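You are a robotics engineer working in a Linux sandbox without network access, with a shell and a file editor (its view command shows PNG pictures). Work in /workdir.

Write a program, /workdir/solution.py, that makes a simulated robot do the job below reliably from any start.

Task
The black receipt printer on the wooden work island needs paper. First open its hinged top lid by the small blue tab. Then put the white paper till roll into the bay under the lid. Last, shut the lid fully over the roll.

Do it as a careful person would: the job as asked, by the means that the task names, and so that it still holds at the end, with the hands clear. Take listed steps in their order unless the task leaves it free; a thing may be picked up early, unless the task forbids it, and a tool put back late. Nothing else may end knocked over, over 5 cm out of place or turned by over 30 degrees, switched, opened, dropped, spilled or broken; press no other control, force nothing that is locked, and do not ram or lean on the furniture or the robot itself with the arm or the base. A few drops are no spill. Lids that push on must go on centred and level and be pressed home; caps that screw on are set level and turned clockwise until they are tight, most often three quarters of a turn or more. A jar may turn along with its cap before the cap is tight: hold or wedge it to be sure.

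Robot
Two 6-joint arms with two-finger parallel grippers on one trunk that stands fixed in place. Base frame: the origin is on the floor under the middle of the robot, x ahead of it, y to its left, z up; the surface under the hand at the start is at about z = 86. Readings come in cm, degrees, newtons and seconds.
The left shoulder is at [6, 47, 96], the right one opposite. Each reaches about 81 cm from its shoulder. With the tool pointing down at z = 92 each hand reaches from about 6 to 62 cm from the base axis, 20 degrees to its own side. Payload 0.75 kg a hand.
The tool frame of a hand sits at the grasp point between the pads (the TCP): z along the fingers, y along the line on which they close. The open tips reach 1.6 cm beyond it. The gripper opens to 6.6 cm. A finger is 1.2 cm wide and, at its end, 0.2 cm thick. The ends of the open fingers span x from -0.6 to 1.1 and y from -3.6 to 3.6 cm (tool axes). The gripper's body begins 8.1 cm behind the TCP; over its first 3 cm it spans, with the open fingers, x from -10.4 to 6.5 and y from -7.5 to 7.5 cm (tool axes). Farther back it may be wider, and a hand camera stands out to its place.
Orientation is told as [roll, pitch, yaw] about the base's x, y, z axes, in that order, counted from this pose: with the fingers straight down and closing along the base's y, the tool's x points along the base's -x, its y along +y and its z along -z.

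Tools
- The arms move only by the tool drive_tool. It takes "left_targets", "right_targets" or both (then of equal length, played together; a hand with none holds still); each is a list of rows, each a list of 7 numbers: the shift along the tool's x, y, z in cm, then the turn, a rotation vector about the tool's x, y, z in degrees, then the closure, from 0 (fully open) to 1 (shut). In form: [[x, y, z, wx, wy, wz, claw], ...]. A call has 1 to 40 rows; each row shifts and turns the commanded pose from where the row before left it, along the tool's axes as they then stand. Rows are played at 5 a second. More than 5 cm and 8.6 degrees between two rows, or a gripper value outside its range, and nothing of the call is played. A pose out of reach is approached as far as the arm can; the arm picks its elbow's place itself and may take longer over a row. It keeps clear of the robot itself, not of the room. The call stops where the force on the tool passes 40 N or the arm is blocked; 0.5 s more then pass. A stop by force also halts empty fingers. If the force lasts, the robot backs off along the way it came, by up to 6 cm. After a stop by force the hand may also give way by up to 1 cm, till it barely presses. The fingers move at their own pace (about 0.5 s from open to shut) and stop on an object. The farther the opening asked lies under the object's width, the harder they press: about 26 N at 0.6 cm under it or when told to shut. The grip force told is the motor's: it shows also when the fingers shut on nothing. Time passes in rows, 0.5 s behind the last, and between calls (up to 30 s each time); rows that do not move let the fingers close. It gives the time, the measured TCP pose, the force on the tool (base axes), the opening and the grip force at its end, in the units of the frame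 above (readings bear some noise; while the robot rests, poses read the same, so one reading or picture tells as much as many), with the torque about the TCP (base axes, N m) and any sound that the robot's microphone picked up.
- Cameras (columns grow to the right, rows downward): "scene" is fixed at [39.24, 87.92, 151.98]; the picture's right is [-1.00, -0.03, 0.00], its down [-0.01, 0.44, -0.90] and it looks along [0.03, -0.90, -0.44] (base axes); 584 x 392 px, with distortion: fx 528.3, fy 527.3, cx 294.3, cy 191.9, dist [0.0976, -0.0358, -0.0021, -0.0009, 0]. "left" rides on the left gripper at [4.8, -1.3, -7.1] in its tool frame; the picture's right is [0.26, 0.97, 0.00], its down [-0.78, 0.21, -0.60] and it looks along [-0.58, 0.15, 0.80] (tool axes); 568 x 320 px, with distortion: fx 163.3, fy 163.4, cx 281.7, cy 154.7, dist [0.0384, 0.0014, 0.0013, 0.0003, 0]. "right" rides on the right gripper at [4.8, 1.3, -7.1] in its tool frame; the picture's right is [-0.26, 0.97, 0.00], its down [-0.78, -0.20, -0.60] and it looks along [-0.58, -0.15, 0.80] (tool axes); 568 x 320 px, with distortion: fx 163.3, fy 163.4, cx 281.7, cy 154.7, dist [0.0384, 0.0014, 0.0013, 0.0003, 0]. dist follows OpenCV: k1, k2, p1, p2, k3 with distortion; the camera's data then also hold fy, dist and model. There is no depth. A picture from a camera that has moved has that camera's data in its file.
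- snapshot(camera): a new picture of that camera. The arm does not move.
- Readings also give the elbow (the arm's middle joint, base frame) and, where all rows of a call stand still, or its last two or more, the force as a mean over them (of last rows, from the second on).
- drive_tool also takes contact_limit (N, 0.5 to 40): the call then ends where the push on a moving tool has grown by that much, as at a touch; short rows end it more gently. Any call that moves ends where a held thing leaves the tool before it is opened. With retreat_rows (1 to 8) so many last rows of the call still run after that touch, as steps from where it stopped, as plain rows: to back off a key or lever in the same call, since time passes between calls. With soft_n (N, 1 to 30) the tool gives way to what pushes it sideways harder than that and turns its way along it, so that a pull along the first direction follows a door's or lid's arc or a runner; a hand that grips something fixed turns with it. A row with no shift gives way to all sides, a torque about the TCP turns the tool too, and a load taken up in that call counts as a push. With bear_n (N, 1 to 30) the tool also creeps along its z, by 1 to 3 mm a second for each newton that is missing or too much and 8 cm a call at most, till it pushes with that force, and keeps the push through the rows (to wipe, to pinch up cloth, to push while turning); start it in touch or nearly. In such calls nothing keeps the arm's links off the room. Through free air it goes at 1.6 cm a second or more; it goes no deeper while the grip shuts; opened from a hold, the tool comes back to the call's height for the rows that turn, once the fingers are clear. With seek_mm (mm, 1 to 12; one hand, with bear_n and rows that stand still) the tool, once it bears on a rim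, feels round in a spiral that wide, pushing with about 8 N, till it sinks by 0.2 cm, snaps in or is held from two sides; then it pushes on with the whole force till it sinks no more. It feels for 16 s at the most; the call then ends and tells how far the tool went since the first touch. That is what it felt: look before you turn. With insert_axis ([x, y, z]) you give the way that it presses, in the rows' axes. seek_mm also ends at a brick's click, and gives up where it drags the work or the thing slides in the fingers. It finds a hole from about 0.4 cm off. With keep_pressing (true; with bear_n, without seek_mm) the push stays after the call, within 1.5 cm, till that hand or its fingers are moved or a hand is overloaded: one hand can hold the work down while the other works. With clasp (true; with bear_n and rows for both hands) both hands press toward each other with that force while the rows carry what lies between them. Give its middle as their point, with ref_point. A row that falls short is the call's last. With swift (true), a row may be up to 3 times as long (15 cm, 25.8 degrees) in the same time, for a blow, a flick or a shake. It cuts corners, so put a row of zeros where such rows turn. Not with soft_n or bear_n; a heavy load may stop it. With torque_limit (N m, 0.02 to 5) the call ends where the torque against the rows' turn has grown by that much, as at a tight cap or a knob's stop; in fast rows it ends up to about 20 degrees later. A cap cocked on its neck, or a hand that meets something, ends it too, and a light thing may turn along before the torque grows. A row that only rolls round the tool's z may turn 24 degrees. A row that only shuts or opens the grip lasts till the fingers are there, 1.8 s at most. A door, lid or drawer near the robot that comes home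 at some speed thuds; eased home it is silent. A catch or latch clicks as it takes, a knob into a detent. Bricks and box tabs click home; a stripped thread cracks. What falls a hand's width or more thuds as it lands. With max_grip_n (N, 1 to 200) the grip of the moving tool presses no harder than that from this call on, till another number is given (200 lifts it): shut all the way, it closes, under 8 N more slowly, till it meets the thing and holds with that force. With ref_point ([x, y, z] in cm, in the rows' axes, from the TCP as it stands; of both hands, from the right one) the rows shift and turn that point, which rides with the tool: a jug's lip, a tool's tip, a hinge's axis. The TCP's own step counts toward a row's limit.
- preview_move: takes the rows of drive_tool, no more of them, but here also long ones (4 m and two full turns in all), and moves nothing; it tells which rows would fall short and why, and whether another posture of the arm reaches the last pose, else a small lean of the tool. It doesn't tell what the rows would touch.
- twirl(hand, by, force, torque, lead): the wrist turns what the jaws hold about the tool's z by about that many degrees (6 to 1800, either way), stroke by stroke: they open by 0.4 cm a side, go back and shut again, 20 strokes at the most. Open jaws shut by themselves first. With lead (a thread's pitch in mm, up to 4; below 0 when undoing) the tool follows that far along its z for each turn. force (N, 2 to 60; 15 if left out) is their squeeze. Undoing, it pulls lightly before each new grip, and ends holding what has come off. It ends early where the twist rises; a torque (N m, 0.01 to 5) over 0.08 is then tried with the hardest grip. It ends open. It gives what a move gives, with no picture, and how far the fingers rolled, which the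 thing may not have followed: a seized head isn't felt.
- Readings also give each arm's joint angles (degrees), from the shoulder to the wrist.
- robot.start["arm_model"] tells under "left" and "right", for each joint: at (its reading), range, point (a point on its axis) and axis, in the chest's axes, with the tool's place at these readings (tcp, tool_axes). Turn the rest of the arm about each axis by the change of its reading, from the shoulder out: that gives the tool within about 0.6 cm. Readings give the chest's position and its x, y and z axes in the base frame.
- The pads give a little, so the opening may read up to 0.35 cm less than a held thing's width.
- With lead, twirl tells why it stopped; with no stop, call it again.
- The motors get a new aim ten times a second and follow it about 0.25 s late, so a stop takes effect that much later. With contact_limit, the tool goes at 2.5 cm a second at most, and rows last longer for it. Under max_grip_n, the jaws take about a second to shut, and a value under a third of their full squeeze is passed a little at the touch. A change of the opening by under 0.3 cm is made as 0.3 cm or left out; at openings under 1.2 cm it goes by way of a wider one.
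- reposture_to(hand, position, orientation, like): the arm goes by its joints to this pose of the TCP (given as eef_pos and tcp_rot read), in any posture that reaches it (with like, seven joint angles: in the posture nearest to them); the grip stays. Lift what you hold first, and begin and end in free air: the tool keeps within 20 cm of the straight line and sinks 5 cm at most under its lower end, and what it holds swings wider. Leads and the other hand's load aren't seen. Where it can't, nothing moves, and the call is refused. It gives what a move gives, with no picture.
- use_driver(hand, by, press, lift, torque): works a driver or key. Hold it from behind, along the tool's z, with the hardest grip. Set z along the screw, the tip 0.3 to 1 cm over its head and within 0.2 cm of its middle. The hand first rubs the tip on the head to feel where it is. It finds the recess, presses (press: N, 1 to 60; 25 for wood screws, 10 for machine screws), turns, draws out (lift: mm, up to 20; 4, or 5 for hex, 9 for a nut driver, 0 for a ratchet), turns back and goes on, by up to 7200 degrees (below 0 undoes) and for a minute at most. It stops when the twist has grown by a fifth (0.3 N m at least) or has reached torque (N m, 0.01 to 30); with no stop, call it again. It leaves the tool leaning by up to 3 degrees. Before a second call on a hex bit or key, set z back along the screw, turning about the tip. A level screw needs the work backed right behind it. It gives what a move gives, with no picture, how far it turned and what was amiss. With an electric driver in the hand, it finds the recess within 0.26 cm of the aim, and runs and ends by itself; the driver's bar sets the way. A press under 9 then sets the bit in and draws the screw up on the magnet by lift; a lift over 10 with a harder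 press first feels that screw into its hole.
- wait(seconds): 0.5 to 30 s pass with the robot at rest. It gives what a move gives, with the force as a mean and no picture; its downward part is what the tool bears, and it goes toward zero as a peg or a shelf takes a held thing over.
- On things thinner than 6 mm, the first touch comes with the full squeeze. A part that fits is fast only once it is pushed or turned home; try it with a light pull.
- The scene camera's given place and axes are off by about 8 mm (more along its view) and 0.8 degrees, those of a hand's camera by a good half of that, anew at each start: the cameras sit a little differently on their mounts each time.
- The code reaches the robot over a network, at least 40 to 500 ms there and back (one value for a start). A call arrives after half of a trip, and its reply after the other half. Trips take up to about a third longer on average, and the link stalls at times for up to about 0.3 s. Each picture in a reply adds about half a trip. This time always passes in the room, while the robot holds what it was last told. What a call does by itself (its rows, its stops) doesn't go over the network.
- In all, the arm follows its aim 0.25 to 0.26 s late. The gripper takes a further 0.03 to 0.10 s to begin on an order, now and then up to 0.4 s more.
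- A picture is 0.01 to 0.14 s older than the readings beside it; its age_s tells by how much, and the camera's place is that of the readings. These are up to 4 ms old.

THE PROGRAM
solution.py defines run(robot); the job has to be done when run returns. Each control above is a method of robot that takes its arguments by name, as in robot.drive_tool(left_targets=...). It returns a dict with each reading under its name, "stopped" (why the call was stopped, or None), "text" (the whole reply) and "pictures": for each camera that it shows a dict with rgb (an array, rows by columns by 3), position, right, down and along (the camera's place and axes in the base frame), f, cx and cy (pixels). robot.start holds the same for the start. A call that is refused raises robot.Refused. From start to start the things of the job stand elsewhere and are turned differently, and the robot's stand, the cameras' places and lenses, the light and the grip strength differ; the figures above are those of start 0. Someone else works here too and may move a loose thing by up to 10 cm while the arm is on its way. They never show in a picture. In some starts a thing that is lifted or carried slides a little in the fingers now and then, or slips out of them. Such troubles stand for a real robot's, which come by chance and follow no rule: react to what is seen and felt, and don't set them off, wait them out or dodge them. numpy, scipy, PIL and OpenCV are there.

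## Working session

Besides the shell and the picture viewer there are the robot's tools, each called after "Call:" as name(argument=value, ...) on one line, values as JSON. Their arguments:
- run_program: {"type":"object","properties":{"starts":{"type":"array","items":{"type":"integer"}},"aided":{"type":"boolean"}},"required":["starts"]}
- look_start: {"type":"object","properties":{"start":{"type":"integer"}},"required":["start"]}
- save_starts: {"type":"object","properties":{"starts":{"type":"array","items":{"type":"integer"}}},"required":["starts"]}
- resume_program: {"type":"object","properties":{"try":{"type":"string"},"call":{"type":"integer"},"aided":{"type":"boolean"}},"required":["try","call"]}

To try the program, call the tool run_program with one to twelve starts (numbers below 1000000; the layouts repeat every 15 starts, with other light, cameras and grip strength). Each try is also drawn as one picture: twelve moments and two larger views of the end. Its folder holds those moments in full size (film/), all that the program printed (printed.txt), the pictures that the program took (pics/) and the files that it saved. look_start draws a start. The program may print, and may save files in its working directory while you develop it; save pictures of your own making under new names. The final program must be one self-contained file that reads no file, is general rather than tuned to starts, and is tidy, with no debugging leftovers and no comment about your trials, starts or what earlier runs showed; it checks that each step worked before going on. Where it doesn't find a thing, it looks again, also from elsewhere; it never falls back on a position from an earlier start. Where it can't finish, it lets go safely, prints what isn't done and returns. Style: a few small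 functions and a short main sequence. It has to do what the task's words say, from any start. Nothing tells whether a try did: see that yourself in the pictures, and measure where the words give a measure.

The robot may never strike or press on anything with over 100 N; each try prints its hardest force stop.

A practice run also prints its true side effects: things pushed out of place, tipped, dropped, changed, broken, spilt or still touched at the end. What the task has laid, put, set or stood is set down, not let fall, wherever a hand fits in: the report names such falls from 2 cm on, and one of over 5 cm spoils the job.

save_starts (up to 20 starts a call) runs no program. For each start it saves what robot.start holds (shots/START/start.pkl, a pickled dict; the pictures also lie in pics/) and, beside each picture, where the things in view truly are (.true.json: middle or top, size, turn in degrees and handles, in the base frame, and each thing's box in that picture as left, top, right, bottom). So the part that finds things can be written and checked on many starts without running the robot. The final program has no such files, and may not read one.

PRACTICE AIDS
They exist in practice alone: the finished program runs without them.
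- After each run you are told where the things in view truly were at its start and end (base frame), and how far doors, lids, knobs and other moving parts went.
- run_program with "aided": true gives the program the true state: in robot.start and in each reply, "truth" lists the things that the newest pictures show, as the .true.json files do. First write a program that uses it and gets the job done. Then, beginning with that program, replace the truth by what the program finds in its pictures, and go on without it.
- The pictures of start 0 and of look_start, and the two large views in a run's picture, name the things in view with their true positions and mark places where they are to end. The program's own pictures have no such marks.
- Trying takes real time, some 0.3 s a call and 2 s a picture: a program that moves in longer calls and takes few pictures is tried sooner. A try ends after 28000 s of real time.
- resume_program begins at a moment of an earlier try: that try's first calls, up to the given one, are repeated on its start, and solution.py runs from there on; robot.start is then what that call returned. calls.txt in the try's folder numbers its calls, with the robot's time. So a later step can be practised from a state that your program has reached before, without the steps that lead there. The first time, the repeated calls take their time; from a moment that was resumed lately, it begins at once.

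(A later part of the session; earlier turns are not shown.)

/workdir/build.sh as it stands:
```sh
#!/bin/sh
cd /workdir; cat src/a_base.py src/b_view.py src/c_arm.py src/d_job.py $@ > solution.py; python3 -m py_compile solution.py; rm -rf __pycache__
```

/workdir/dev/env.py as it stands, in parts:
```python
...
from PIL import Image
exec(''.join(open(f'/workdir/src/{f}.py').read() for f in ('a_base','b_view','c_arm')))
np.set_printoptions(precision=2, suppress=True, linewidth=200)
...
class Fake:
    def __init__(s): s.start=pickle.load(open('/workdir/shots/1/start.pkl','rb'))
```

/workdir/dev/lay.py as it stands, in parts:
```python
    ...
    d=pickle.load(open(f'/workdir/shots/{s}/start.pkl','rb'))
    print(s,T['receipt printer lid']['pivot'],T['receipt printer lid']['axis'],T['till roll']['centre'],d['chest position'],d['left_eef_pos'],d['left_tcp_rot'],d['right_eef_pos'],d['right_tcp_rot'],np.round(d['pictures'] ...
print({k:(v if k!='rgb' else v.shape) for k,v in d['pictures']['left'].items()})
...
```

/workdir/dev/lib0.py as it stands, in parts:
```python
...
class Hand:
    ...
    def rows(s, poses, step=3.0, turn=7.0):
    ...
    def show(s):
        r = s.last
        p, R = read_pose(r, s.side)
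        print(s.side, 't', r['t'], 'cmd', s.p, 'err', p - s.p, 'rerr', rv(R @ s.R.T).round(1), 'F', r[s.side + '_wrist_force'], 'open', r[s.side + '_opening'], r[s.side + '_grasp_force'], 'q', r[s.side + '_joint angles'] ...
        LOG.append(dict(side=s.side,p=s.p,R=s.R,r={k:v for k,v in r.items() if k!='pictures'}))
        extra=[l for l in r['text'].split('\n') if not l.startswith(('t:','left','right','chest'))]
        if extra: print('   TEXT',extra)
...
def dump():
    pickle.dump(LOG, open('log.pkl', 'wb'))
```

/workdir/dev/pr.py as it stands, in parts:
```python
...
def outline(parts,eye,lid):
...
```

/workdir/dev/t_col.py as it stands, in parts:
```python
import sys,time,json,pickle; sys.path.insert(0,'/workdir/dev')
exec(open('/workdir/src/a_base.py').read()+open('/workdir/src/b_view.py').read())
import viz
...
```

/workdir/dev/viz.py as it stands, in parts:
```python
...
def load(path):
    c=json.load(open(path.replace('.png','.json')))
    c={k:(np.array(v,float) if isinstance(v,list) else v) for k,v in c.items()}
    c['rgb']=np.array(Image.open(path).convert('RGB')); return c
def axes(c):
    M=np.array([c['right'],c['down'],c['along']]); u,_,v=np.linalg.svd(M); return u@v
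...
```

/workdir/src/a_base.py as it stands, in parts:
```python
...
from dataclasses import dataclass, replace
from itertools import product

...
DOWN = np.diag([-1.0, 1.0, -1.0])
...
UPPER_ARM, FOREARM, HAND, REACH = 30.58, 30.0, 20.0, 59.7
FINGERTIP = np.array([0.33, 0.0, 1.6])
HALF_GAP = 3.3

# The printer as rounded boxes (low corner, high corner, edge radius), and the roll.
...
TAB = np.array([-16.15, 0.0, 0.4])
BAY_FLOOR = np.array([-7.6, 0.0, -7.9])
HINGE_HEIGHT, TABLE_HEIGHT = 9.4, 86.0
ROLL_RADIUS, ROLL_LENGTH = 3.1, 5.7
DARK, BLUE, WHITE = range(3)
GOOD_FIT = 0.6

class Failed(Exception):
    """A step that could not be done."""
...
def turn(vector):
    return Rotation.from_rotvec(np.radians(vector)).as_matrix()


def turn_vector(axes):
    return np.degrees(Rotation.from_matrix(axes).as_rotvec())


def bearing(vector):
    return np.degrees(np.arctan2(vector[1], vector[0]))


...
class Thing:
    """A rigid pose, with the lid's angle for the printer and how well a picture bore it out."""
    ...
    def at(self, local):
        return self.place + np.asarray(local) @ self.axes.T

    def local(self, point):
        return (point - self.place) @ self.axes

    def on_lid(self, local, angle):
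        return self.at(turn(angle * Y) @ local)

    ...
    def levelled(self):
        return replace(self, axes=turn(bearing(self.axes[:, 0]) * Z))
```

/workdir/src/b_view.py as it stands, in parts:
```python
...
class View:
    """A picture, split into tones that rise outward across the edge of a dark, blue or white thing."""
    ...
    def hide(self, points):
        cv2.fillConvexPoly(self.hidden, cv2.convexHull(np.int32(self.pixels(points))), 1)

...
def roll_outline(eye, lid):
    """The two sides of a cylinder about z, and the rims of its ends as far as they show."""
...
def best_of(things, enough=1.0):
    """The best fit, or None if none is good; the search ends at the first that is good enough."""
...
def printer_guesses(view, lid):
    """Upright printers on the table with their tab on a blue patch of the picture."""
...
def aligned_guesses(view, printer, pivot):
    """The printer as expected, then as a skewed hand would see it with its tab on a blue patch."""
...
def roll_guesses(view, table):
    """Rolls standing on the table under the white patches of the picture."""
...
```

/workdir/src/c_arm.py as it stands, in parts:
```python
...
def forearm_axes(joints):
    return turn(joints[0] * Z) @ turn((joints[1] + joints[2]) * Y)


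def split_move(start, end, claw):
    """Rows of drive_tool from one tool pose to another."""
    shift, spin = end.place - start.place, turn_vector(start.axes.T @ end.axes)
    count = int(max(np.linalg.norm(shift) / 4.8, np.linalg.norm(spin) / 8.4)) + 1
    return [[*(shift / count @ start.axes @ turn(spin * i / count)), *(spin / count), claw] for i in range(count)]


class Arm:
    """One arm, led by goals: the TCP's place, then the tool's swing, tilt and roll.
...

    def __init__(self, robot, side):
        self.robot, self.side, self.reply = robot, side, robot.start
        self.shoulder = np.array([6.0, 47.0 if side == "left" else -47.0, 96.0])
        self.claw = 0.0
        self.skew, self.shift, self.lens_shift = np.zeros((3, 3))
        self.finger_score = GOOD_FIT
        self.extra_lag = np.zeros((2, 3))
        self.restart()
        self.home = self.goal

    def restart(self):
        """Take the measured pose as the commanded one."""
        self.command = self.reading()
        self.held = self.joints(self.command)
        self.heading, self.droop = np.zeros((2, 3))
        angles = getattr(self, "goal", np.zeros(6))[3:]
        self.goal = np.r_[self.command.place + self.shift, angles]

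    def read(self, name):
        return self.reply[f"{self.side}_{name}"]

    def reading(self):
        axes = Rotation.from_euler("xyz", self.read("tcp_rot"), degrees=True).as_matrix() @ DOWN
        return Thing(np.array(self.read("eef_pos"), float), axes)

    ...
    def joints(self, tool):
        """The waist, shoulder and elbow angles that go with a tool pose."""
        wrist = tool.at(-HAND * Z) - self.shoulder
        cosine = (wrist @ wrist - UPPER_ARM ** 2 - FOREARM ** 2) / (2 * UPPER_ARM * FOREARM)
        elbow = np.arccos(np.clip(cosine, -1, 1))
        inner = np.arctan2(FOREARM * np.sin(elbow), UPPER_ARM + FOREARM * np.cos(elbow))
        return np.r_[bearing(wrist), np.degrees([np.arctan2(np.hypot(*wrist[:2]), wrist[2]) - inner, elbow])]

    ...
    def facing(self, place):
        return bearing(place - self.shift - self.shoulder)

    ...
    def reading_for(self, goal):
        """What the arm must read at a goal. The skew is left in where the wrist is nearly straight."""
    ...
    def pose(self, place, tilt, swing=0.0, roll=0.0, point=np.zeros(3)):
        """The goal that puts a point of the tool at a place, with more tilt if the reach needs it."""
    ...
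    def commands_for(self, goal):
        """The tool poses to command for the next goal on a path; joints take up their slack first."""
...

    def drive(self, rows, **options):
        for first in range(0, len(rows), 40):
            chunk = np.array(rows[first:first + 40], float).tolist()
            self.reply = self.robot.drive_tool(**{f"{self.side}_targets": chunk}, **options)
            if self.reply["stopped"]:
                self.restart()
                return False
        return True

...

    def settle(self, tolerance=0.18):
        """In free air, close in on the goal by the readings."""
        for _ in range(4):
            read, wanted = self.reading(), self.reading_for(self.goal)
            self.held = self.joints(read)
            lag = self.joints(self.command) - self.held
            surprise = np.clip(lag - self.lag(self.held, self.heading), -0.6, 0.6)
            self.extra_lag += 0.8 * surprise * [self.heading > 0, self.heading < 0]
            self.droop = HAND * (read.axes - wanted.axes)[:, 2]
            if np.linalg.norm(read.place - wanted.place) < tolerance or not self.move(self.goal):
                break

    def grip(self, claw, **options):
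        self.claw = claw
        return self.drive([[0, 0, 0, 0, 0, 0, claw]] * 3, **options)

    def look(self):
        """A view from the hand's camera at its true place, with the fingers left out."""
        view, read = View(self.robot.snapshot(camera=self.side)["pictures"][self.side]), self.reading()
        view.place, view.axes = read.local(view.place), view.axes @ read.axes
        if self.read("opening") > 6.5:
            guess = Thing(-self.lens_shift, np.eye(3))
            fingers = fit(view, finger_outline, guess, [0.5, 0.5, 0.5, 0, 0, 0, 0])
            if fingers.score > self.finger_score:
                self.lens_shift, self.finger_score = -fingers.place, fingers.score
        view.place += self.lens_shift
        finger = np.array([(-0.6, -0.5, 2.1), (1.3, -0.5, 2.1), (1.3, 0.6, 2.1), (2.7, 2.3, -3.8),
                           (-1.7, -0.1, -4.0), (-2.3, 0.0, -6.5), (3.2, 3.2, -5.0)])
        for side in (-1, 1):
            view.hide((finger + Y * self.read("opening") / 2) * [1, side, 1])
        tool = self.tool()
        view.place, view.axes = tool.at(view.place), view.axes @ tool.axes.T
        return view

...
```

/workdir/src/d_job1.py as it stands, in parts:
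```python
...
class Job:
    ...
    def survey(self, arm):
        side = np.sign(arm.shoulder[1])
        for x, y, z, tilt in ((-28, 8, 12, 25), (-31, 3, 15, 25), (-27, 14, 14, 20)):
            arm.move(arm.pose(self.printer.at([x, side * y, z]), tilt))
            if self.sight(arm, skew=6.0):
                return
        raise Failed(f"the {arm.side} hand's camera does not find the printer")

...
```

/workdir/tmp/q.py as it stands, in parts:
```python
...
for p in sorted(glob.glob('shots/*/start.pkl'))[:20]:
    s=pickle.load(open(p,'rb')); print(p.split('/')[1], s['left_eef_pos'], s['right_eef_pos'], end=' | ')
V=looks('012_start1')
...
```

View /workdir/tmp/m.png

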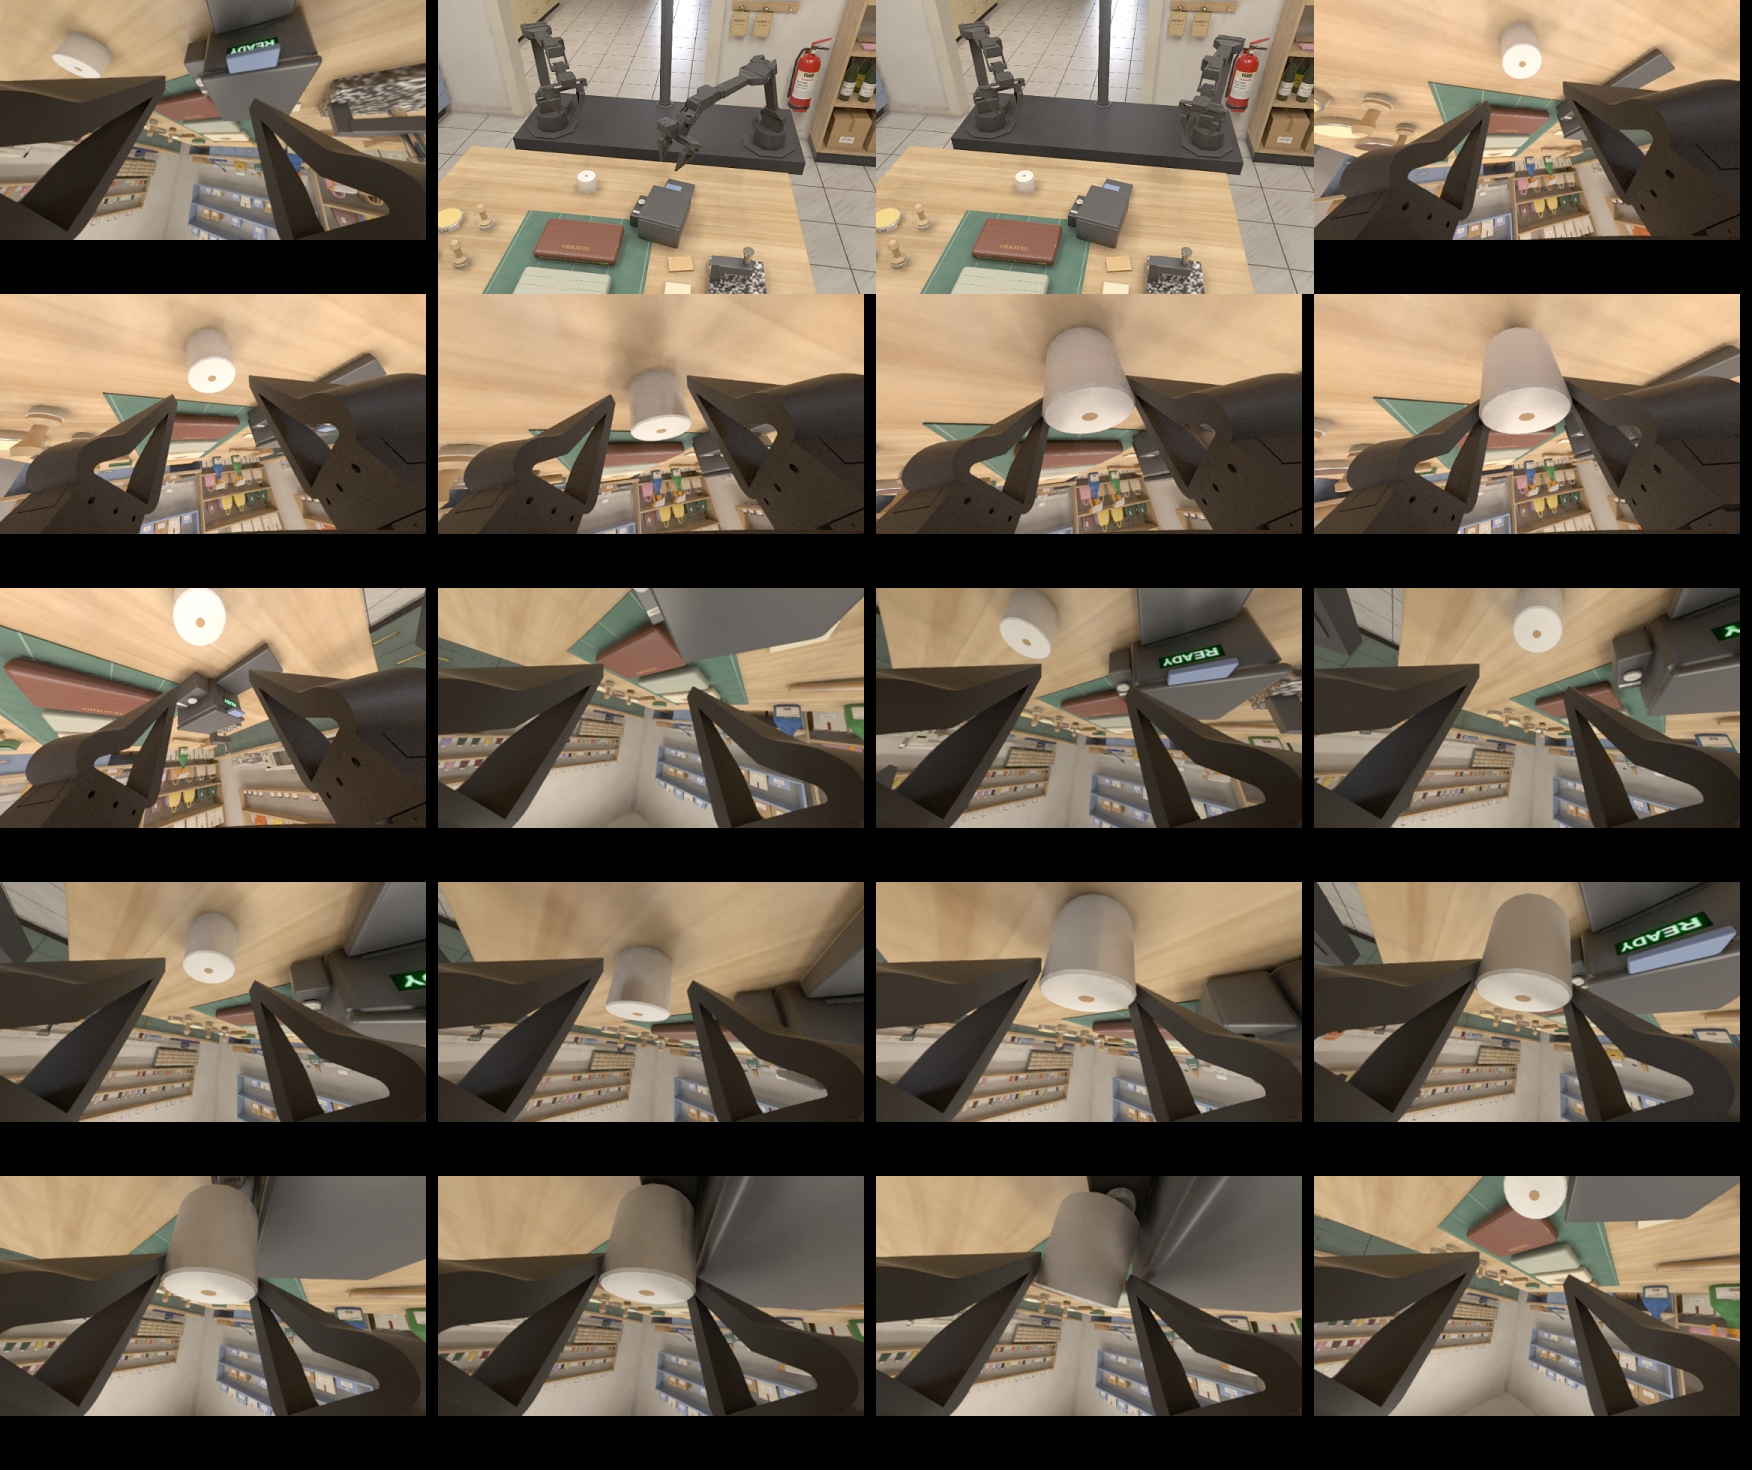

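```bash
cd /workdir && cp -r src src_v1 && python3 - <<'E'
import re
p='src/c_arm.py'; s=open(p).read()
old=s[s.index("    def __init__(self, robot, side):"):s.index("    def read(self, name):")]
new='''    def __init__(self, robot, side):
        self.robot, self.side, self.reply, self.other = robot, side, robot.start, None
        self.shoulder = np.array([6.0, 47.0 if side == "left" else -47.0, 96.0])
        self.claw, self.clicked = 0.0, False
        self.skew, self.shift, self.lens_shift = np.zeros((3, 3))
        self.finger_score = GOOD_FIT
        self.extra_lag = np.zeros((2, 3))
        self.path = [np.zeros(6)]
        self.restart(self.reading())

    def restart(self, command):
        """Go on from a commanded pose that the robot has set, with the angles of the nearest goal."""
        self.command, self.held = command, self.joints(command)
        self.heading, self.droop = np.zeros((2, 3))
        place = command.place + self.shift
        self.goal = np.r_[place, min(self.path, key=lambda goal: np.linalg.norm(goal[:3] - place))[3:]]

'''
s=s.replace(old,new)
old=s[s.index("    def drive(self, rows, **options):"):s.index("    def settle(self")]
new='''    def drive(self, rows):
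        for first in range(0, len(rows), 40):
            chunk = np.array(rows[first:first + 40], float).tolist()
            self.reply = self.other.reply = self.robot.drive_tool(**{f"{self.side}_targets": chunk})
            self.clicked |= "click" in self.reply["text"]
            if self.reply["stopped"]:
                self.other.restart(self.other.reading())
            if self.reply["stopped"] or "out of reach" in self.reply["text"]:
                self.restart(self.reading())
                raise Failed(f"the {self.side} arm stopped: {self.reply['stopped'] or 'out of reach'}")

    def move(self, *goals, speed=2.5):
        """Go through the goals in straight lines, at that many cm a row."""
        rows, self.path = [], [self.goal]
        for goal in goals:
            gap = goal - self.goal
            count = int(max(np.linalg.norm(gap[:3]) / speed, np.linalg.norm(gap[3:]) / min(7, 6 * speed))) + 1
            for share in np.linspace(0, 1, count + 1)[1:]:
                self.path.append(self.goal + share * gap)
                for command in self.commands_for(self.path[-1]):
                    rows += split_move(self.command, command, self.claw)
                    self.command = command
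            self.goal = goal
        self.drive(rows)

    def rise(self, height, speed=1.0):
        self.move(self.goal + np.r_[height * Z, 0, 0, 0], speed=speed)

    def go_home(self):
        """From free air to a pose beside the work, out of the scene camera's way."""
        place = self.shoulder + HOME
        self.reply = self.other.reply = self.robot.reposture_to(
            hand=self.side, position=place.tolist(), orientation=[0, 0, 0], like=HOME_JOINTS)
        self.path = [np.zeros(6)]
        self.restart(self.reading() if self.reply["stopped"] else Thing(place, DOWN))

'''
s=s.replace(old,new)
s=s.replace('''            if np.linalg.norm(read.place - wanted.place) < tolerance or not self.move(self.goal):
                break
''','''            if np.linalg.norm(read.place - wanted.place) < tolerance:
                break
            self.move(self.goal)
''')
s=s.replace('''    def grip(self, claw, **options):
        self.claw = claw
        return self.drive([[0, 0, 0, 0, 0, 0, claw]] * 3, **options)
''','''    def grip(self, claw):
        self.claw = claw
        self.drive([[0, 0, 0, 0, 0, 0, claw]] * 3)

    def holding(self):
        return self.claw == 1.0 and 5.0 < self.read("opening") < 6.4
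''')
open(p,'w').write(s)
p='src/a_base.py'; s=open(p).read()
s=s.replace('''HALF_GAP = 3.3
''','''LEFT_TIP = FINGERTIP + 3.3 * Y
HOME, HOME_JOINTS = np.array([24.0, 0.0, 20.0]), [0, -19, 0, 91, 0, 109, 0]
''')
s=s.replace("GOOD_FIT = 0.6","GOOD_FIT = 0.55")
s=s.replace("from itertools import product","from itertools import chain, product")
open(p,'w').write(s)
E
cat > src/d_job.py <<'E'
# ---------------------------------------------------------------- the job

class Job:
    def __init__(self, robot):
        self.robot = robot
        self.left, self.right = Arm(robot, "left"), Arm(robot, "right")
        self.left.other, self.right.other = self.right, self.left
        self.printer = self.printer_in_scene = None

    @property
    def table(self):
        return self.printer.place[2] - HINGE_HEIGHT

    # Finding things

    def scene(self):
        return View(self.robot.snapshot(camera="scene")["pictures"]["scene"])

    def find_printer(self, lid):
        """Place the printer and its lid by the scene camera; lid is the angle to try first."""
        view, last = self.scene(), self.printer_in_scene
        lids = sorted({0, 20, 40, 60, 75, 92}, key=lambda angle: abs(angle - lid))
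        found = last and best_of((fit(view, printer_outline, replace(last, lid=angle), [3, 3, 0, 0, 0, 10, 10])
                                  for angle in lids), 0.75)
        guesses = (guess for angle in lids for guess in printer_guesses(view, angle))
        found = found or best_of((fit(view, printer_outline, guess, [3, 3, 1, 1, 1, 15, 5]) for guess in guesses), 0.75)
        if not found:
            raise Failed("the printer is not found")
        self.printer_in_scene, self.printer = found, found.levelled()
        return view

    def sight(self, arm, view=None, doubt=1.0):
        """Look at the printer from where the hand is, to learn the hand's true pose."""
        view, pivot = view or arm.look(), arm.tool().place
        spread = [doubt] * 3 + [2 * doubt] * 3 + [3]
        guesses = aligned_guesses(view, self.printer, pivot)
        seen = best_of((fit(view, printer_outline, guess, spread, pivot) for guess in guesses), 0.8)
        if seen:
            arm.calibrate(seen, self.printer)
        return seen is not None

    def survey(self, arm):
        side = np.sign(arm.shoulder[1])
        for x, y, z, tilt in ((-22, 4, 10, 20), (-28, 8, 12, 25), (-27, 14, 14, 20)):
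            arm.move(arm.pose(self.printer.at([x, side * y, z]), tilt))
            if self.sight(arm, doubt=2.5):
                return
        raise Failed(f"the {arm.side} hand's camera does not find the printer")

    def see_roll(self, view, expected=None):
        guesses = chain([expected] if expected else [], roll_guesses(view, self.table))
        return best_of((fit(view, roll_outline, guess, [2, 2, 0.7, 0, 0, 0, 0]) for guess in guesses), 0.75)

    # Opening

    def open_lid(self):
        """The left hand lifts the tab with its lower finger while the right holds the printer down."""
        self.find_printer(0)
        left, right, printer = self.left, self.right, self.printer

        def fork(local, angle=printer.lid):
            tilt, swing = np.interp(angle, (0, 22, 90), (80, 94, 97)), np.interp(angle, (40, 90), (-20, -8))
            return left.pose(printer.on_lid(local, angle), tilt, swing, -90, LEFT_TIP)

        def tray(height):
            return right.pose(printer.at([-25, -3, -7.1 + height]), 32, 0, 90, FINGERTIP)

        start = printer.lid if printer.lid > 6 else 0.0
        self.survey(right)
        right.go_home()
        self.survey(left)
        left.move(left.pose(printer.on_lid([-22, 12, 6], start / 2), 85, 0, -90, LEFT_TIP), fork([-20, 7, 1], start))
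        if not self.sight(left, doubt=1.5):
            raise Failed("the tab is not seen from close by")
        right.claw = 1.0
        right.move(tray(12), tray(3))
        right.move(tray(-2.2), speed=0.8)
        left.move(fork([-18.8, 5, -1.5], start), speed=1.5)
        left.settle(0.3)
        left.move(fork([-15.9, -0.4, -1.5], start), speed=0.8)
        left.settle(0.35)
        left.move(*(fork([-15.9, -0.4, -0.1], start + step) for step in range(0, 23, 2) if start + step < 90), speed=0.4)
        left.move(*(fork([-15.9, -0.4, -0.1], angle) for angle in range(30, 91, 6) if angle > min(start + 22, 89)), speed=1.0)
        left.move(left.pose(printer.at([-10, 7, 16]), 90, 0, -90, LEFT_TIP))
        right.move(tray(14))
        right.grip(0.0)
        self.go_home()
        self.find_printer(92)
        if self.printer.lid < 84:
            raise Failed(f"the lid is open by {self.printer.lid:.0f} degrees only")

    # Loading

    def pick(self, arm, roll, tilt, depth, past):
        """Close in on the roll, looking again at each stage, and grip it that deep under its top."""
        def goal(back, up=0.0):
            ahead = turn(arm.facing(roll.place) * Z) @ X
            place = roll.place + (past - back) * ahead + (ROLL_LENGTH / 2 - depth + up) * Z
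            return arm.pose(place, tilt, point=FINGERTIP)

        for up, speed, allowed in ((11, 2.5, 15), (5, 2.0, 3), (0, 1.2, 2)):
            arm.move(goal(4, up), speed=speed)
            arm.settle(0.18 + up)
            seen = self.see_roll(arm.look(), roll)
            if not seen or np.linalg.norm(seen.place - roll.place) > allowed:
                raise Failed("the roll is not where it was")
            roll = seen
        arm.move(goal(3))
        arm.settle()
        arm.move(goal(0), speed=0.5)
        arm.settle(0.3)
        arm.grip(1.0)
        if not arm.holding():
            raise Failed("the grip missed the roll")
        tool = arm.tool()
        return Thing(tool.local(roll.place), tool.axes.T @ roll.axes)

    def see_held(self, arm, held):
        """Where the roll now sits in the hand, and the view with the roll left out."""
        view, tool = arm.look(), arm.tool()
        guess = Thing(tool.at(held.place), tool.axes @ held.axes)
        roll = best_of([fit(view, roll_outline, guess, [0.7, 0.7, 0.7, 5, 5, 5, 0])]) or guess
        if not arm.holding():
            raise Failed("the roll has slipped out")
        view.hide(roll.at(roll_outline(roll.local(view.place), 0)[:, :3] * 1.1))
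        return Thing(tool.local(roll.place), tool.axes.T @ roll.axes), view

    def lower(self, arm, goal):
        arm.move(goal + np.r_[Z, 0, 0, 0], speed=0.8)
        arm.rise(-1.3, speed=0.3)
        arm.grip(0.0)

    def relay(self, roll):
        """The right hand brings the roll into the left hand's reach."""
        right = self.right
        held = self.pick(right, roll, 20, 3.0, 0.6)
        tilt, height = right.goal[4], right.tool().at(held.place)[2]
        spot = np.r_[self.printer.at(RELAY)[:2], height]
        right.rise(1.2, speed=0.6)
        right.move(right.pose(spot + 1.2 * Z, tilt, point=held.place), speed=1.2)
        held, _ = self.see_held(right, held)
        self.lower(right, right.pose(spot, tilt, point=held.place))
        right.rise(9)
        right.go_home()
        return Thing(spot, np.eye(3))

    def insert(self, roll):
        left, printer = self.left, self.printer
        seat = printer.at(SEAT)
        swing = bearing(printer.axes[:, 0]) - 52 - left.facing(seat)
        tilt = max(left.pose(seat + 1.15 * Z, 26, swing, point=FINGERTIP - 0.3 * X)[4], self.left_tilt(roll))
        left.move(left.pose(printer.at([-21.5, -1.3, 6]), tilt, point=FINGERTIP))
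        self.sight(left, doubt=1.5)
        held = self.pick(left, roll, tilt, 1.7, 0.3)
        tilt = left.goal[4]

        def carry(place):
            return left.pose(place, tilt, swing, point=held.place)

        left.rise(3.5, speed=0.8)
        left.move(carry(printer.at([-21.5, -1.3, 3.6])), speed=1.2)
        held, view = self.see_held(left, held)
        self.sight(left, view, doubt=0.7)
        left.move(carry(seat + 8.6 * Z), speed=1.2)
        left.settle()
        held, view = self.see_held(left, held)
        self.sight(left, view, doubt=0.3)
        left.move(carry(seat + 4.0 * Z), speed=0.8)
        left.settle()
        held, _ = self.see_held(left, held)
        self.lower(left, carry(seat))
        left.look()
        left.move(carry(seat + 4 * Z), carry(seat + 13 * Z), speed=1.0)

    def left_tilt(self, roll):
        ahead = turn(self.left.facing(roll.place) * Z) @ X
        return self.left.pose(roll.place + 0.8 * ahead + 1.15 * Z, 26, point=FINGERTIP)[4]

    def load_roll(self):
        roll = self.see_roll(self.find_printer(92))
        if not roll:
            raise Failed("the roll is not found")
        if self.left_tilt(roll) > 42:
            roll = self.relay(roll)
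        self.insert(roll)
        self.left.move(self.left.pose(self.printer.at([-16, 4, 8]), 28))
        self.sight(self.left)
        self.go_home()

    # Shutting

    def shut_lid(self):
        """The left hand tips the lid forward from behind, then pushes it down till the catch clicks."""
        self.find_printer(92)
        left, printer = self.left, self.printer

        def hook(angle, y, lift):
            place = printer.on_lid([-10.5, y, lift], angle)
            return left.pose(place, 85, bearing(printer.axes[:, 0]) - 55 - left.facing(place), 0, LEFT_TIP)

        def push(angle, lift):
            share = angle / 50
            place = printer.on_lid([-13.8 + 1.3 * share, 1.5 + 1.5 * share, lift], angle)
            return left.pose(place, 35 + 20 * share, -15 * share, 0, FINGERTIP)

        lid = printer.lid
        left.move(left.pose(printer.at([-11, 11, 12]), 50))
        self.sight(left)
        left.move(hook(lid, 12.5, -2.3))
        left.settle(0.3)
        self.sight(left)
        left.move(hook(lid, 4.6, 3.2), speed=1.0)
        left.move(*(hook(angle, 4.6, 2.1) for angle in np.linspace(lid - 5, 48, 6)), speed=1.0)
        left.move(hook(48, 4.6, 3.0), hook(48, 12, 0.0), speed=1.5)
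        self.scene()
        left.claw, left.clicked = 1.0, False
        left.move(left.pose(printer.on_lid([-12.5, 12, 6], 50), 60, -15, 0, FINGERTIP), push(50, 5))
        left.move(*(push(angle, 1.2) for angle in range(50, -1, -10)), speed=1.0)
        for lift in np.arange(0.5, -5, -0.7):
            if not left.clicked:
                left.move(push(0, lift), speed=0.35)
        left.move(push(0, 9))
        left.grip(0.0)
        self.go_home()
        self.find_printer(0)
        if not left.clicked or self.printer.lid > 4:
            raise Failed("the catch has not taken")

    # Clearing up

    def go_home(self):
        self.right.go_home()
        self.left.go_home()


def run(robot):
    job = Job(robot)
    try:
        job.open_lid()
        job.load_roll()
        job.shut_lid()
    except Failed as failure:
        print("Not done:", failure)
E
python3 - <<'E'
p='/workdir/src/a_base.py'; s=open(p).read()
s=s.replace('''BAY_FLOOR = np.array([-7.6, 0.0, -7.9])
''','''SEAT = np.array([-7.2, -1.3, -5.05])
RELAY = np.array([-24.0, -11.5, -6.55])
''')
open(p,'w').write(s)
E
cat > dev/debug.py <<'E'


# ================= development logging =================
import pickle, traceback
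np.set_printoptions(precision=2, suppress=True, linewidth=200)
LOG, TXT = [], []
def say(*a): TXT.append(' '.join(map(str, a)))
_drive, _look, _fit, _cal, _run, _home = Arm.drive, Arm.look, fit, Arm.calibrate, run, Arm.go_home
def _truth(r):
    T = {t['name']: t for t in r.get('truth', [])}
    return ' '.join(f"{k.split()[-1]}:{t.get('now', '')}{t.get('centre')}{t.get('tilt', '')}" for k, t in T.items() if k in ('till roll', 'receipt printer lid'))
def _note(self, n, goal, cmd):
    r = self.reply
    extra = [l for l in r['text'].split('\n') if 'out of reach' in l or not l.startswith(('t:', 'left', 'right', 'chest'))]
    say(f"{self.side[0]} t{r['t']:.1f} n{n} goal{goal.round(1)} err{self.tool().place - goal[:3]} F{np.round(self.read('wrist_force'))} o{self.read('opening')} q{np.round(self.read('joint angles'))[3:6]}", extra or '', r['stopped'] or '')
    LOG.append(dict(kind='drive', side=self.side, goal=goal, cmd=(cmd.place, cmd.axes), r={k: v for k, v in r.items() if k != 'pictures'}))
def drive(self, rows, **o):
    goal = self.goal.copy(); cmd = self.command
    try: _drive(self, rows, **o)
    finally: _note(self, len(rows), goal, cmd)
def go_home(self):
    _home(self); _note(self, 'home', self.goal, self.command)
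class _Tap:
    def __init__(s, robot): s.robot = robot
    def __getattr__(s, n): return getattr(s.robot, n)
    def snapshot(s, **k):
        s.shot = s.robot.snapshot(**k); return s.shot
def _n(): return len([l for l in LOG if l['kind'] == 'look'])
def look(self):
    v = _look(self)
    t = self.tool()
    say(f"  look {self.side} #{_n()} lens{self.lens_shift} {self.finger_score:.2f}", _truth(self.robot.shot))
    LOG.append(dict(kind='look', side=self.side, place=v.place, axes=v.axes, hidden=np.packbits(v.hidden), tool=(t.place, t.axes), r=self.robot.shot))
    return v
def fit(view, outline, guess, spread, *a, **k):
    t = _fit(view, outline, guess, spread, *a, **k)
    if outline is not finger_outline:
        if t.score > .4: say(f"    fit {outline.__name__[:4]} {t.score:.2f} at{t.place} d{t.place - guess.place} r{turn_vector(t.axes @ guess.axes.T).round(1)} lid {t.lid:.1f}")
        LOG.append(dict(kind='fit', what=outline.__name__, guess=vars(guess).copy(), thing=vars(t).copy(), spread=spread))
    return t
def calibrate(self, seen, known):
    s = self.shift
    _cal(self, seen, known)
    say(f"    cal {self.side} skew{self.skew.round(1)} shift{self.shift} change{self.shift - s}")
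def scene(self):
    r = self.robot.snapshot(camera="scene")
    say(f'  scene #{_n()}', _truth(r))
    v = View(r["pictures"]["scene"])
    LOG.append(dict(kind='look', side='scene', place=v.place, axes=v.axes, hidden=np.packbits(v.hidden), r=r))
    return v
Arm.drive, Arm.look, Arm.calibrate, Arm.go_home, Job.scene = drive, look, calibrate, go_home, scene
def _init(self, *a):
    Exception.__init__(self, *a); say('!!! FAILED', *a); print('fail:', *a)
Failed.__init__ = _init
def run(robot):
    try:
        _run(_Tap(robot))
    finally:
        pickle.dump(LOG, open('log.pkl', 'wb'))
        open('log.txt', 'w').write('\n'.join(TXT) + '\n')
E
./build.sh dev/debug.py && echo ok
```

```text
ok
```

```bash
cd /workdir && cat > dev/dry.py <<'E'
"""Kinematic dry run: singularities, reach, joint limits."""
import sys,pickle,inspect
exec(''.join(open(f'/workdir/src/{f}.py').read() for f in ('a_base','b_view','c_arm','d_job')))
np.set_printoptions(precision=1, suppress=True, linewidth=200)
class R:
    def __init__(s):
        s.start=pickle.load(open('/workdir/shots/1/start.pkl','rb')); s.r=dict(s.start); s.r['stopped']=None; s.r['text']='click'; s.track=[]; s.q={}
    def put(s,side,t):
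        s.r[side+'_eef_pos']=t.place; s.r[side+'_tcp_rot']=Rotation.from_matrix(t.axes@DOWN).as_euler('xyz',degrees=True)
    def reposture_to(s,hand,position,orientation,like):
        s.put(hand,Thing(np.array(position),DOWN)); s.q.pop(hand,None); return dict(s.r)
    def drive_tool(s,**k):
        side='left' if 'left_targets' in k else 'right'; arm=getattr(s.job,side); rows=k[side+'_targets']
        t=s.cmd.get(side) if s.q.get(side) is not None else arm.reading()
        Q=[]
        for r in rows:
            t=Thing(t.at(r[:3]),t.axes@turn(r[3:6]))
            j=arm.joints(t); M=forearm_axes(j).T@t.axes@np.diag([1,1,1])
            a,b,c=Rotation.from_matrix(M).as_euler('ZYZ',degrees=True)
            last=s.q.get(side,np.array([0,100,0]))
            opts=[np.array([a,b,c]),np.array([(a+360)%360-180,-b,(c+360)%360-180])]
            q=min(opts,key=lambda o:abs(o[0]-last[0]))
            side_off=np.degrees(np.arcsin(M[1,2]))
            if abs(q[1])<1.5: q[0]=last[0]
            Q.append([*q,side_off,np.linalg.norm(t.at(-HAND*Z)-arm.shoulder),abs(q[0]-last[0])]); s.q[side]=q
        s.cmd[side]=t; Q=np.array(Q)
        fr=[f for f in inspect.stack() if f.function not in('drive_tool','drive','move','rise','settle','grip')][0]
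        bad=(abs(Q[:,1])<10)&(abs(Q[:,3])>0.5)
        if V or bad.any() or Q[:,4].max()>60.1 or abs(Q[:,0]).max()>100 or Q[:,5].max()>25: print('   ',side,fr.function,'line',fr.code_context[0].strip()[:70],'q45 end',Q[-1,:2],'minq5',abs(Q[:,1]).min().round(1),'maxq4',abs(Q[:,0]).max().round(),'dq4',Q[:,5].max().round(),'stretch',Q[:,4].max().round(1),'tilt',arm.goal[4].round(),'BAD' if bad.any() else '')
        g=arm.reading_for(arm.goal); s.put(side,g)
        s.r[side+'_opening']=6.1 if rows[-1][6]==1 else 6.6
        return dict(s.r)
V=len(sys.argv)>1
import warnings; warnings.simplefilter('ignore')
for H,roll in (((65.4,.9),(40,-20)),((70.4,5.9),(53.5,-20)),((70.4,10.9),(50,-11)),((65.4,10.9),(45,-12)),((65.4,15.9),(38,-23.6)),((65.4,5.9),(40,-11.4)))[:2 if V else 9]:
    print(H,roll)
    r=R(); r.cmd={}; job=Job(r); r.job=job
    def fp(lid): job.printer=Thing(np.r_[H,95.4],np.eye(3),lid); return True
    job.find_printer=fp; job.sight=lambda *a,**k:True
    job.see_roll=lambda v,e=None:e or Thing(np.r_[roll,88.85],np.eye(3))
    job.see_held=lambda arm,held:(held,None); job.scene=lambda:None
    Arm.look=lambda s:None; Arm.settle=lambda s,t=0:None
    job.open_lid(); job.load_roll()
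    try: job.shut_lid()
    except Failed as f: print(f)
E
python3 dev/dry.py
```

```text
(65.4, 0.9) (40, -20)Traceback (most recent call last):
  File "/workdir/dev/dry.py", line 44, in <module>
    try: job.shut_lid()
         ~~~~~~~~~~~~^^
  File "<string>", line 726, in shut_lid
  File "<string>", line 458, in move
  File "<string>", line 438, in drive
  File "/workdir/dev/dry.py", line 29, in drive_tool
    if V or bad.any() or Q[:,4].max()>60.1 or abs(Q[:,0]).max()>100 or Q[:,5].max()>25: print('   ',side,fr.function,'line',fr.code_context[0].strip()[:70],'q45 end',Q[-1,:2],'minq5',abs(Q[:,1]).min().round(1),'maxq4',abs(Q[:,0]).max().round(),'dq4',Q[:,5].max().round(),'stretch',Q[:,4].max().round(1),'tilt',arm.goal[4].round(),'BAD' if bad.any() else '')
                                                                                                                            ~~~~~~~~~~~~~~~^^^
TypeError: 'NoneType' object is not subscriptable
```

```bash
cd /workdir && python3 - <<'E'
s=open('dev/dry.py').read()
s=s.replace("exec(''.join(open(f'/workdir/src/{f}.py').read() for f in ('a_base','b_view','c_arm','d_job')))","open('/workdir/tmp/all.py','w').write(''.join(open(f'/workdir/src/{f}.py').read() for f in ('a_base','b_view','c_arm','d_job')))\nexec(compile(open('/workdir/tmp/all.py').read(),'/workdir/tmp/all.py','exec'))")
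open('dev/dry.py','w').write(s)
E
python3 dev/dry.py
```

```text
(65.4, 0.9) (40, -20)
    left shut_lid line left.move(hook(lid, 12.5, -2.3)) q45 end [-113.1   38.4] minq5 17.7 maxq4 113.0 dq4 28.0 stretch 50.6 tilt 85.0 
    left shut_lid line left.move(hook(lid, 4.6, 3.2), speed=1.0) q45 end [-98.2  29.5] minq5 29.5 maxq4 112.0 dq4 3.0 stretch 56.1 tilt 85.0 
    left shut_lid line left.move(*(hook(angle, 4.6, 2.1) for angle in np.linspace(lid - 5, 48 q45 end [-125.8   30.9] minq5 29.2 maxq4 126.0 dq4 2.0 stretch 55.9 tilt 85.0 
    left shut_lid line left.move(hook(48, 4.6, 3.0), hook(48, 12, 0.0), speed=1.5) q45 end [-125.8   40.8] minq5 30.3 maxq4 126.0 dq4 3.0 stretch 49.0 tilt 85.0 
    left shut_lid line left.move(left.pose(printer.on_lid([-12.5, 12, 6], 50), 60, -15, 0, FI q45 end [-21.1  49.5] minq5 24.5 maxq4 120.0 dq4 23.0 stretch 58.9 tilt 55.0 
(70.4, 5.9) (53.5, -20)
    left shut_lid line left.move(hook(lid, 12.5, -2.3)) q45 end [-103.5   43.4] minq5 21.3 maxq4 104.0 dq4 24.0 stretch 51.9 tilt 85.0 
    left shut_lid line left.move(hook(lid, 4.6, 3.2), speed=1.0) q45 end [-86.6  35.7] minq5 35.7 maxq4 103.0 dq4 3.0 stretch 58.5 tilt 85.0 
    left shut_lid line left.move(*(hook(angle, 4.6, 2.1) for angle in np.linspace(lid - 5, 48 q45 end [-113.9   35.8] minq5 34.8 maxq4 114.0 dq4 3.0 stretch 58.3 tilt 85.0 
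    left shut_lid line left.move(hook(48, 4.6, 3.0), hook(48, 12, 0.0), speed=1.5) q45 end [-115.    45.2] minq5 35.4 maxq4 115.0 dq4 3.0 stretch 50.9 tilt 85.0 
    left shut_lid line left.move(left.pose(printer.on_lid([-12.5, 12, 6], 50), 60, -15, 0, FI q45 end [-20.8  51.3] minq5 28.0 maxq4 111.0 dq4 23.0 stretch 59.6 tilt 56.0 
(70.4, 10.9) (50, -11)
    left shut_lid line left.move(hook(lid, 12.5, -2.3)) q45 end [-101.9   48.9] minq5 21.7 maxq4 102.0 dq4 22.0 stretch 50.1 tilt 85.0 
    left shut_lid line left.move(hook(lid, 4.6, 3.2), speed=1.0) q45 end [-92.   40.4] minq5 40.4 maxq4 101.0 dq4 2.0 stretch 56.9 tilt 85.0 
    left shut_lid line left.move(*(hook(angle, 4.6, 2.1) for angle in np.linspace(lid - 5, 48 q45 end [-112.1   41.4] minq5 40.1 maxq4 112.0 dq4 2.0 stretch 56.7 tilt 85.0 
    left shut_lid line left.move(hook(48, 4.6, 3.0), hook(48, 12, 0.0), speed=1.5) q45 end [-111.2   50.6] minq5 40.9 maxq4 111.0 dq4 2.0 stretch 49.1 tilt 85.0 
    left shut_lid line left.move(left.pose(printer.on_lid([-12.5, 12, 6], 50), 60, -15, 0, FI q45 end [-22.5  46.2] minq5 29.0 maxq4 108.0 dq4 20.0 stretch 57.7 tilt 55.0 
(65.4, 10.9) (45, -12)
    left shut_lid line left.move(hook(lid, 12.5, -2.3)) q45 end [-107.2   49.7] minq5 19.4 maxq4 107.0 dq4 29.0 stretch 46.1 tilt 85.0 
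    left shut_lid line left.move(hook(lid, 4.6, 3.2), speed=1.0) q45 end [-103.4   40.3] minq5 40.3 maxq4 107.0 dq4 1.0 stretch 52.3 tilt 85.0 
    left shut_lid line left.move(*(hook(angle, 4.6, 2.1) for angle in np.linspace(lid - 5, 48 q45 end [-119.2   42.2] minq5 40.3 maxq4 119.0 dq4 1.0 stretch 52.1 tilt 85.0 
    left shut_lid line left.move(hook(48, 4.6, 3.0), hook(48, 12, 0.0), speed=1.5) q45 end [-115.6   51.8] minq5 41.6 maxq4 117.0 dq4 2.0 stretch 44.6 tilt 85.0 
    left shut_lid line left.move(left.pose(printer.on_lid([-12.5, 12, 6], 50), 60, -15, 0, FI q45 end [-26.3  39.5] minq5 27.1 maxq4 113.0 dq4 22.0 stretch 53.9 tilt 55.0 
(65.4, 15.9) (38, -23.6)
    left shut_lid line left.move(hook(lid, 12.5, -2.3)) q45 end [-103.7   55.3] minq5 20.0 maxq4 104.0 dq4 25.0 stretch 44.8 tilt 85.0 
    left shut_lid line left.move(hook(lid, 4.6, 3.2), speed=1.0) q45 end [-102.5   45.7] minq5 45.7 maxq4 104.0 dq4 0.0 stretch 51.1 tilt 85.0 
    left shut_lid line left.move(*(hook(angle, 4.6, 2.1) for angle in np.linspace(lid - 5, 48 q45 end [-114.8   47.8] minq5 45.8 maxq4 115.0 dq4 1.0 stretch 50.8 tilt 85.0 
    left shut_lid line left.move(hook(48, 4.6, 3.0), hook(48, 12, 0.0), speed=1.5) q45 end [-110.2   57.3] minq5 47.3 maxq4 113.0 dq4 1.0 stretch 43.2 tilt 85.0 
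    left shut_lid line left.move(left.pose(printer.on_lid([-12.5, 12, 6], 50), 60, -15, 0, FI q45 end [-28.3  37. ] minq5 27.9 maxq4 108.0 dq4 24.0 stretch 51.7 tilt 55.0 
(65.4, 5.9) (40, -11.4)
    left shut_lid line left.move(hook(lid, 12.5, -2.3)) q45 end [-110.5   44.1] minq5 18.5 maxq4 110.0 dq4 28.0 stretch 48.2 tilt 85.0 
    left shut_lid line left.move(hook(lid, 4.6, 3.2), speed=1.0) q45 end [-102.5   34.9] minq5 34.9 maxq4 110.0 dq4 2.0 stretch 54.0 tilt 85.0 
    left shut_lid line left.move(*(hook(angle, 4.6, 2.1) for angle in np.linspace(lid - 5, 48 q45 end [-123.    36.6] minq5 34.9 maxq4 123.0 dq4 2.0 stretch 53.8 tilt 85.0 
    left shut_lid line left.move(hook(48, 4.6, 3.0), hook(48, 12, 0.0), speed=1.5) q45 end [-120.9   46.3] minq5 36.0 maxq4 121.0 dq4 2.0 stretch 46.6 tilt 85.0 
    left shut_lid line left.move(left.pose(printer.on_lid([-12.5, 12, 6], 50), 60, -15, 0, FI q45 end [-24.   43.2] minq5 26.2 maxq4 116.0 dq4 26.0 stretch 56.2 tilt 55.0 
```

```bash
cd /workdir && sed -i 's/left.move(left.pose(printer.at(\[-11, 11, 12\]), 50))/left.move(left.pose(printer.at([-11, 11, 12]), 45, -25))/' src/d_job.py && ./build.sh dev/debug.py
```

```text
(no output)
```

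Call:
run_program(starts=[1,5], aided=true)

```text
start 1: the program ran to its end; ended at 118 s after 57 calls; force stops 0; side effects: none; picture: runs/014_start1/film.png
truly, at the start (base frame, cm): receipt printer lid middle [57.6, 5.9, 95.5], turned to -0.0 degrees (shut 0.0, open 95.0); till roll middle [46.8, -20.0, 88.8], turned -84.0 degrees
truly, at the end (base frame, cm): receipt printer lid middle [65.8, 5.9, 103.2], turned to 92.1 degrees (shut 0.0, open 95.0); till roll middle [41.5, -5.3, 88.8], turned -68.0 degrees; receipt print button middle [55.3, -2.4, 91.9], slid to -0.0 (shut 0.0, open 0.3); receipt printer middle [51.2, 4.3, 90.4], turned -91.0 degrees; clutch bag middle [72.0, -15.0, 88.0], turned 90.0 degrees; leather patch middle [74.0, 15.0, 86.3], turned 90.0 degrees
truly, parts that move: receipt printer lid turns from 0 (shut) to 95 (open) degrees: -0 at the start, -0 to 92.1 on the way, 92.1 at the end; receipt print button slides from 0 (shut) to 3 (open) mm: -0 at the start, -0 to -0 on the way, -0 at the end; maker stamp slides from 0 (shut) to 16 (open) mm: -0 at the start, -0 to -0 on the way, -0 at the end
fail: the left arm stopped: stopped in row 1 (left hand): the held thing left the tool; the commanded pose is now the measured one
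Not done: the left arm stopped: stopped in row 1 (left hand): the held thing left the tool; the commanded pose is now the measured one

start 5: the program ran to its end; ended at 74 s after 24 calls; force stops 0; side effects: none; picture: runs/014_start5/film.png
truly, at the start (base frame, cm): receipt printer lid middle [62.6, 5.9, 95.5], turned to -0.0 degrees (shut 0.0, open 95.0); till roll middle [47.8, -19.8, 88.8], turned 70.0 degrees
truly, at the end (base frame, cm): receipt printer lid middle [71.2, 5.9, 103.1], turned to 95.0 degrees (shut 0.0, open 95.0); till roll middle [47.8, -19.8, 88.8], turned 70.0 degrees; receipt print button middle [60.5, -2.7, 91.9], slid to -0.0 (shut 0.0, open 0.3); receipt printer middle [56.3, 3.9, 90.4], turned -90.0 degrees; clutch bag middle [77.0, -15.0, 88.0], turned 90.0 degrees; balm applicator middle [73.0, -46.0, 90.4], turned 90.0 degrees
truly, parts that move: receipt printer lid turns from 0 (shut) to 95 (open) degrees: -0 at the start, -0 to 95 on the way, 95 at the end; receipt print button slides from 0 (shut) to 3 (open) mm: -0 at the start, -0 to -0 on the way, -0 at the end; maker stamp slides from 0 (shut) to 16 (open) mm: -0 at the start, -0 to -0 on the way, -0 at the end
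fail: the roll is not where it was
Not done: the roll is not where it was
```

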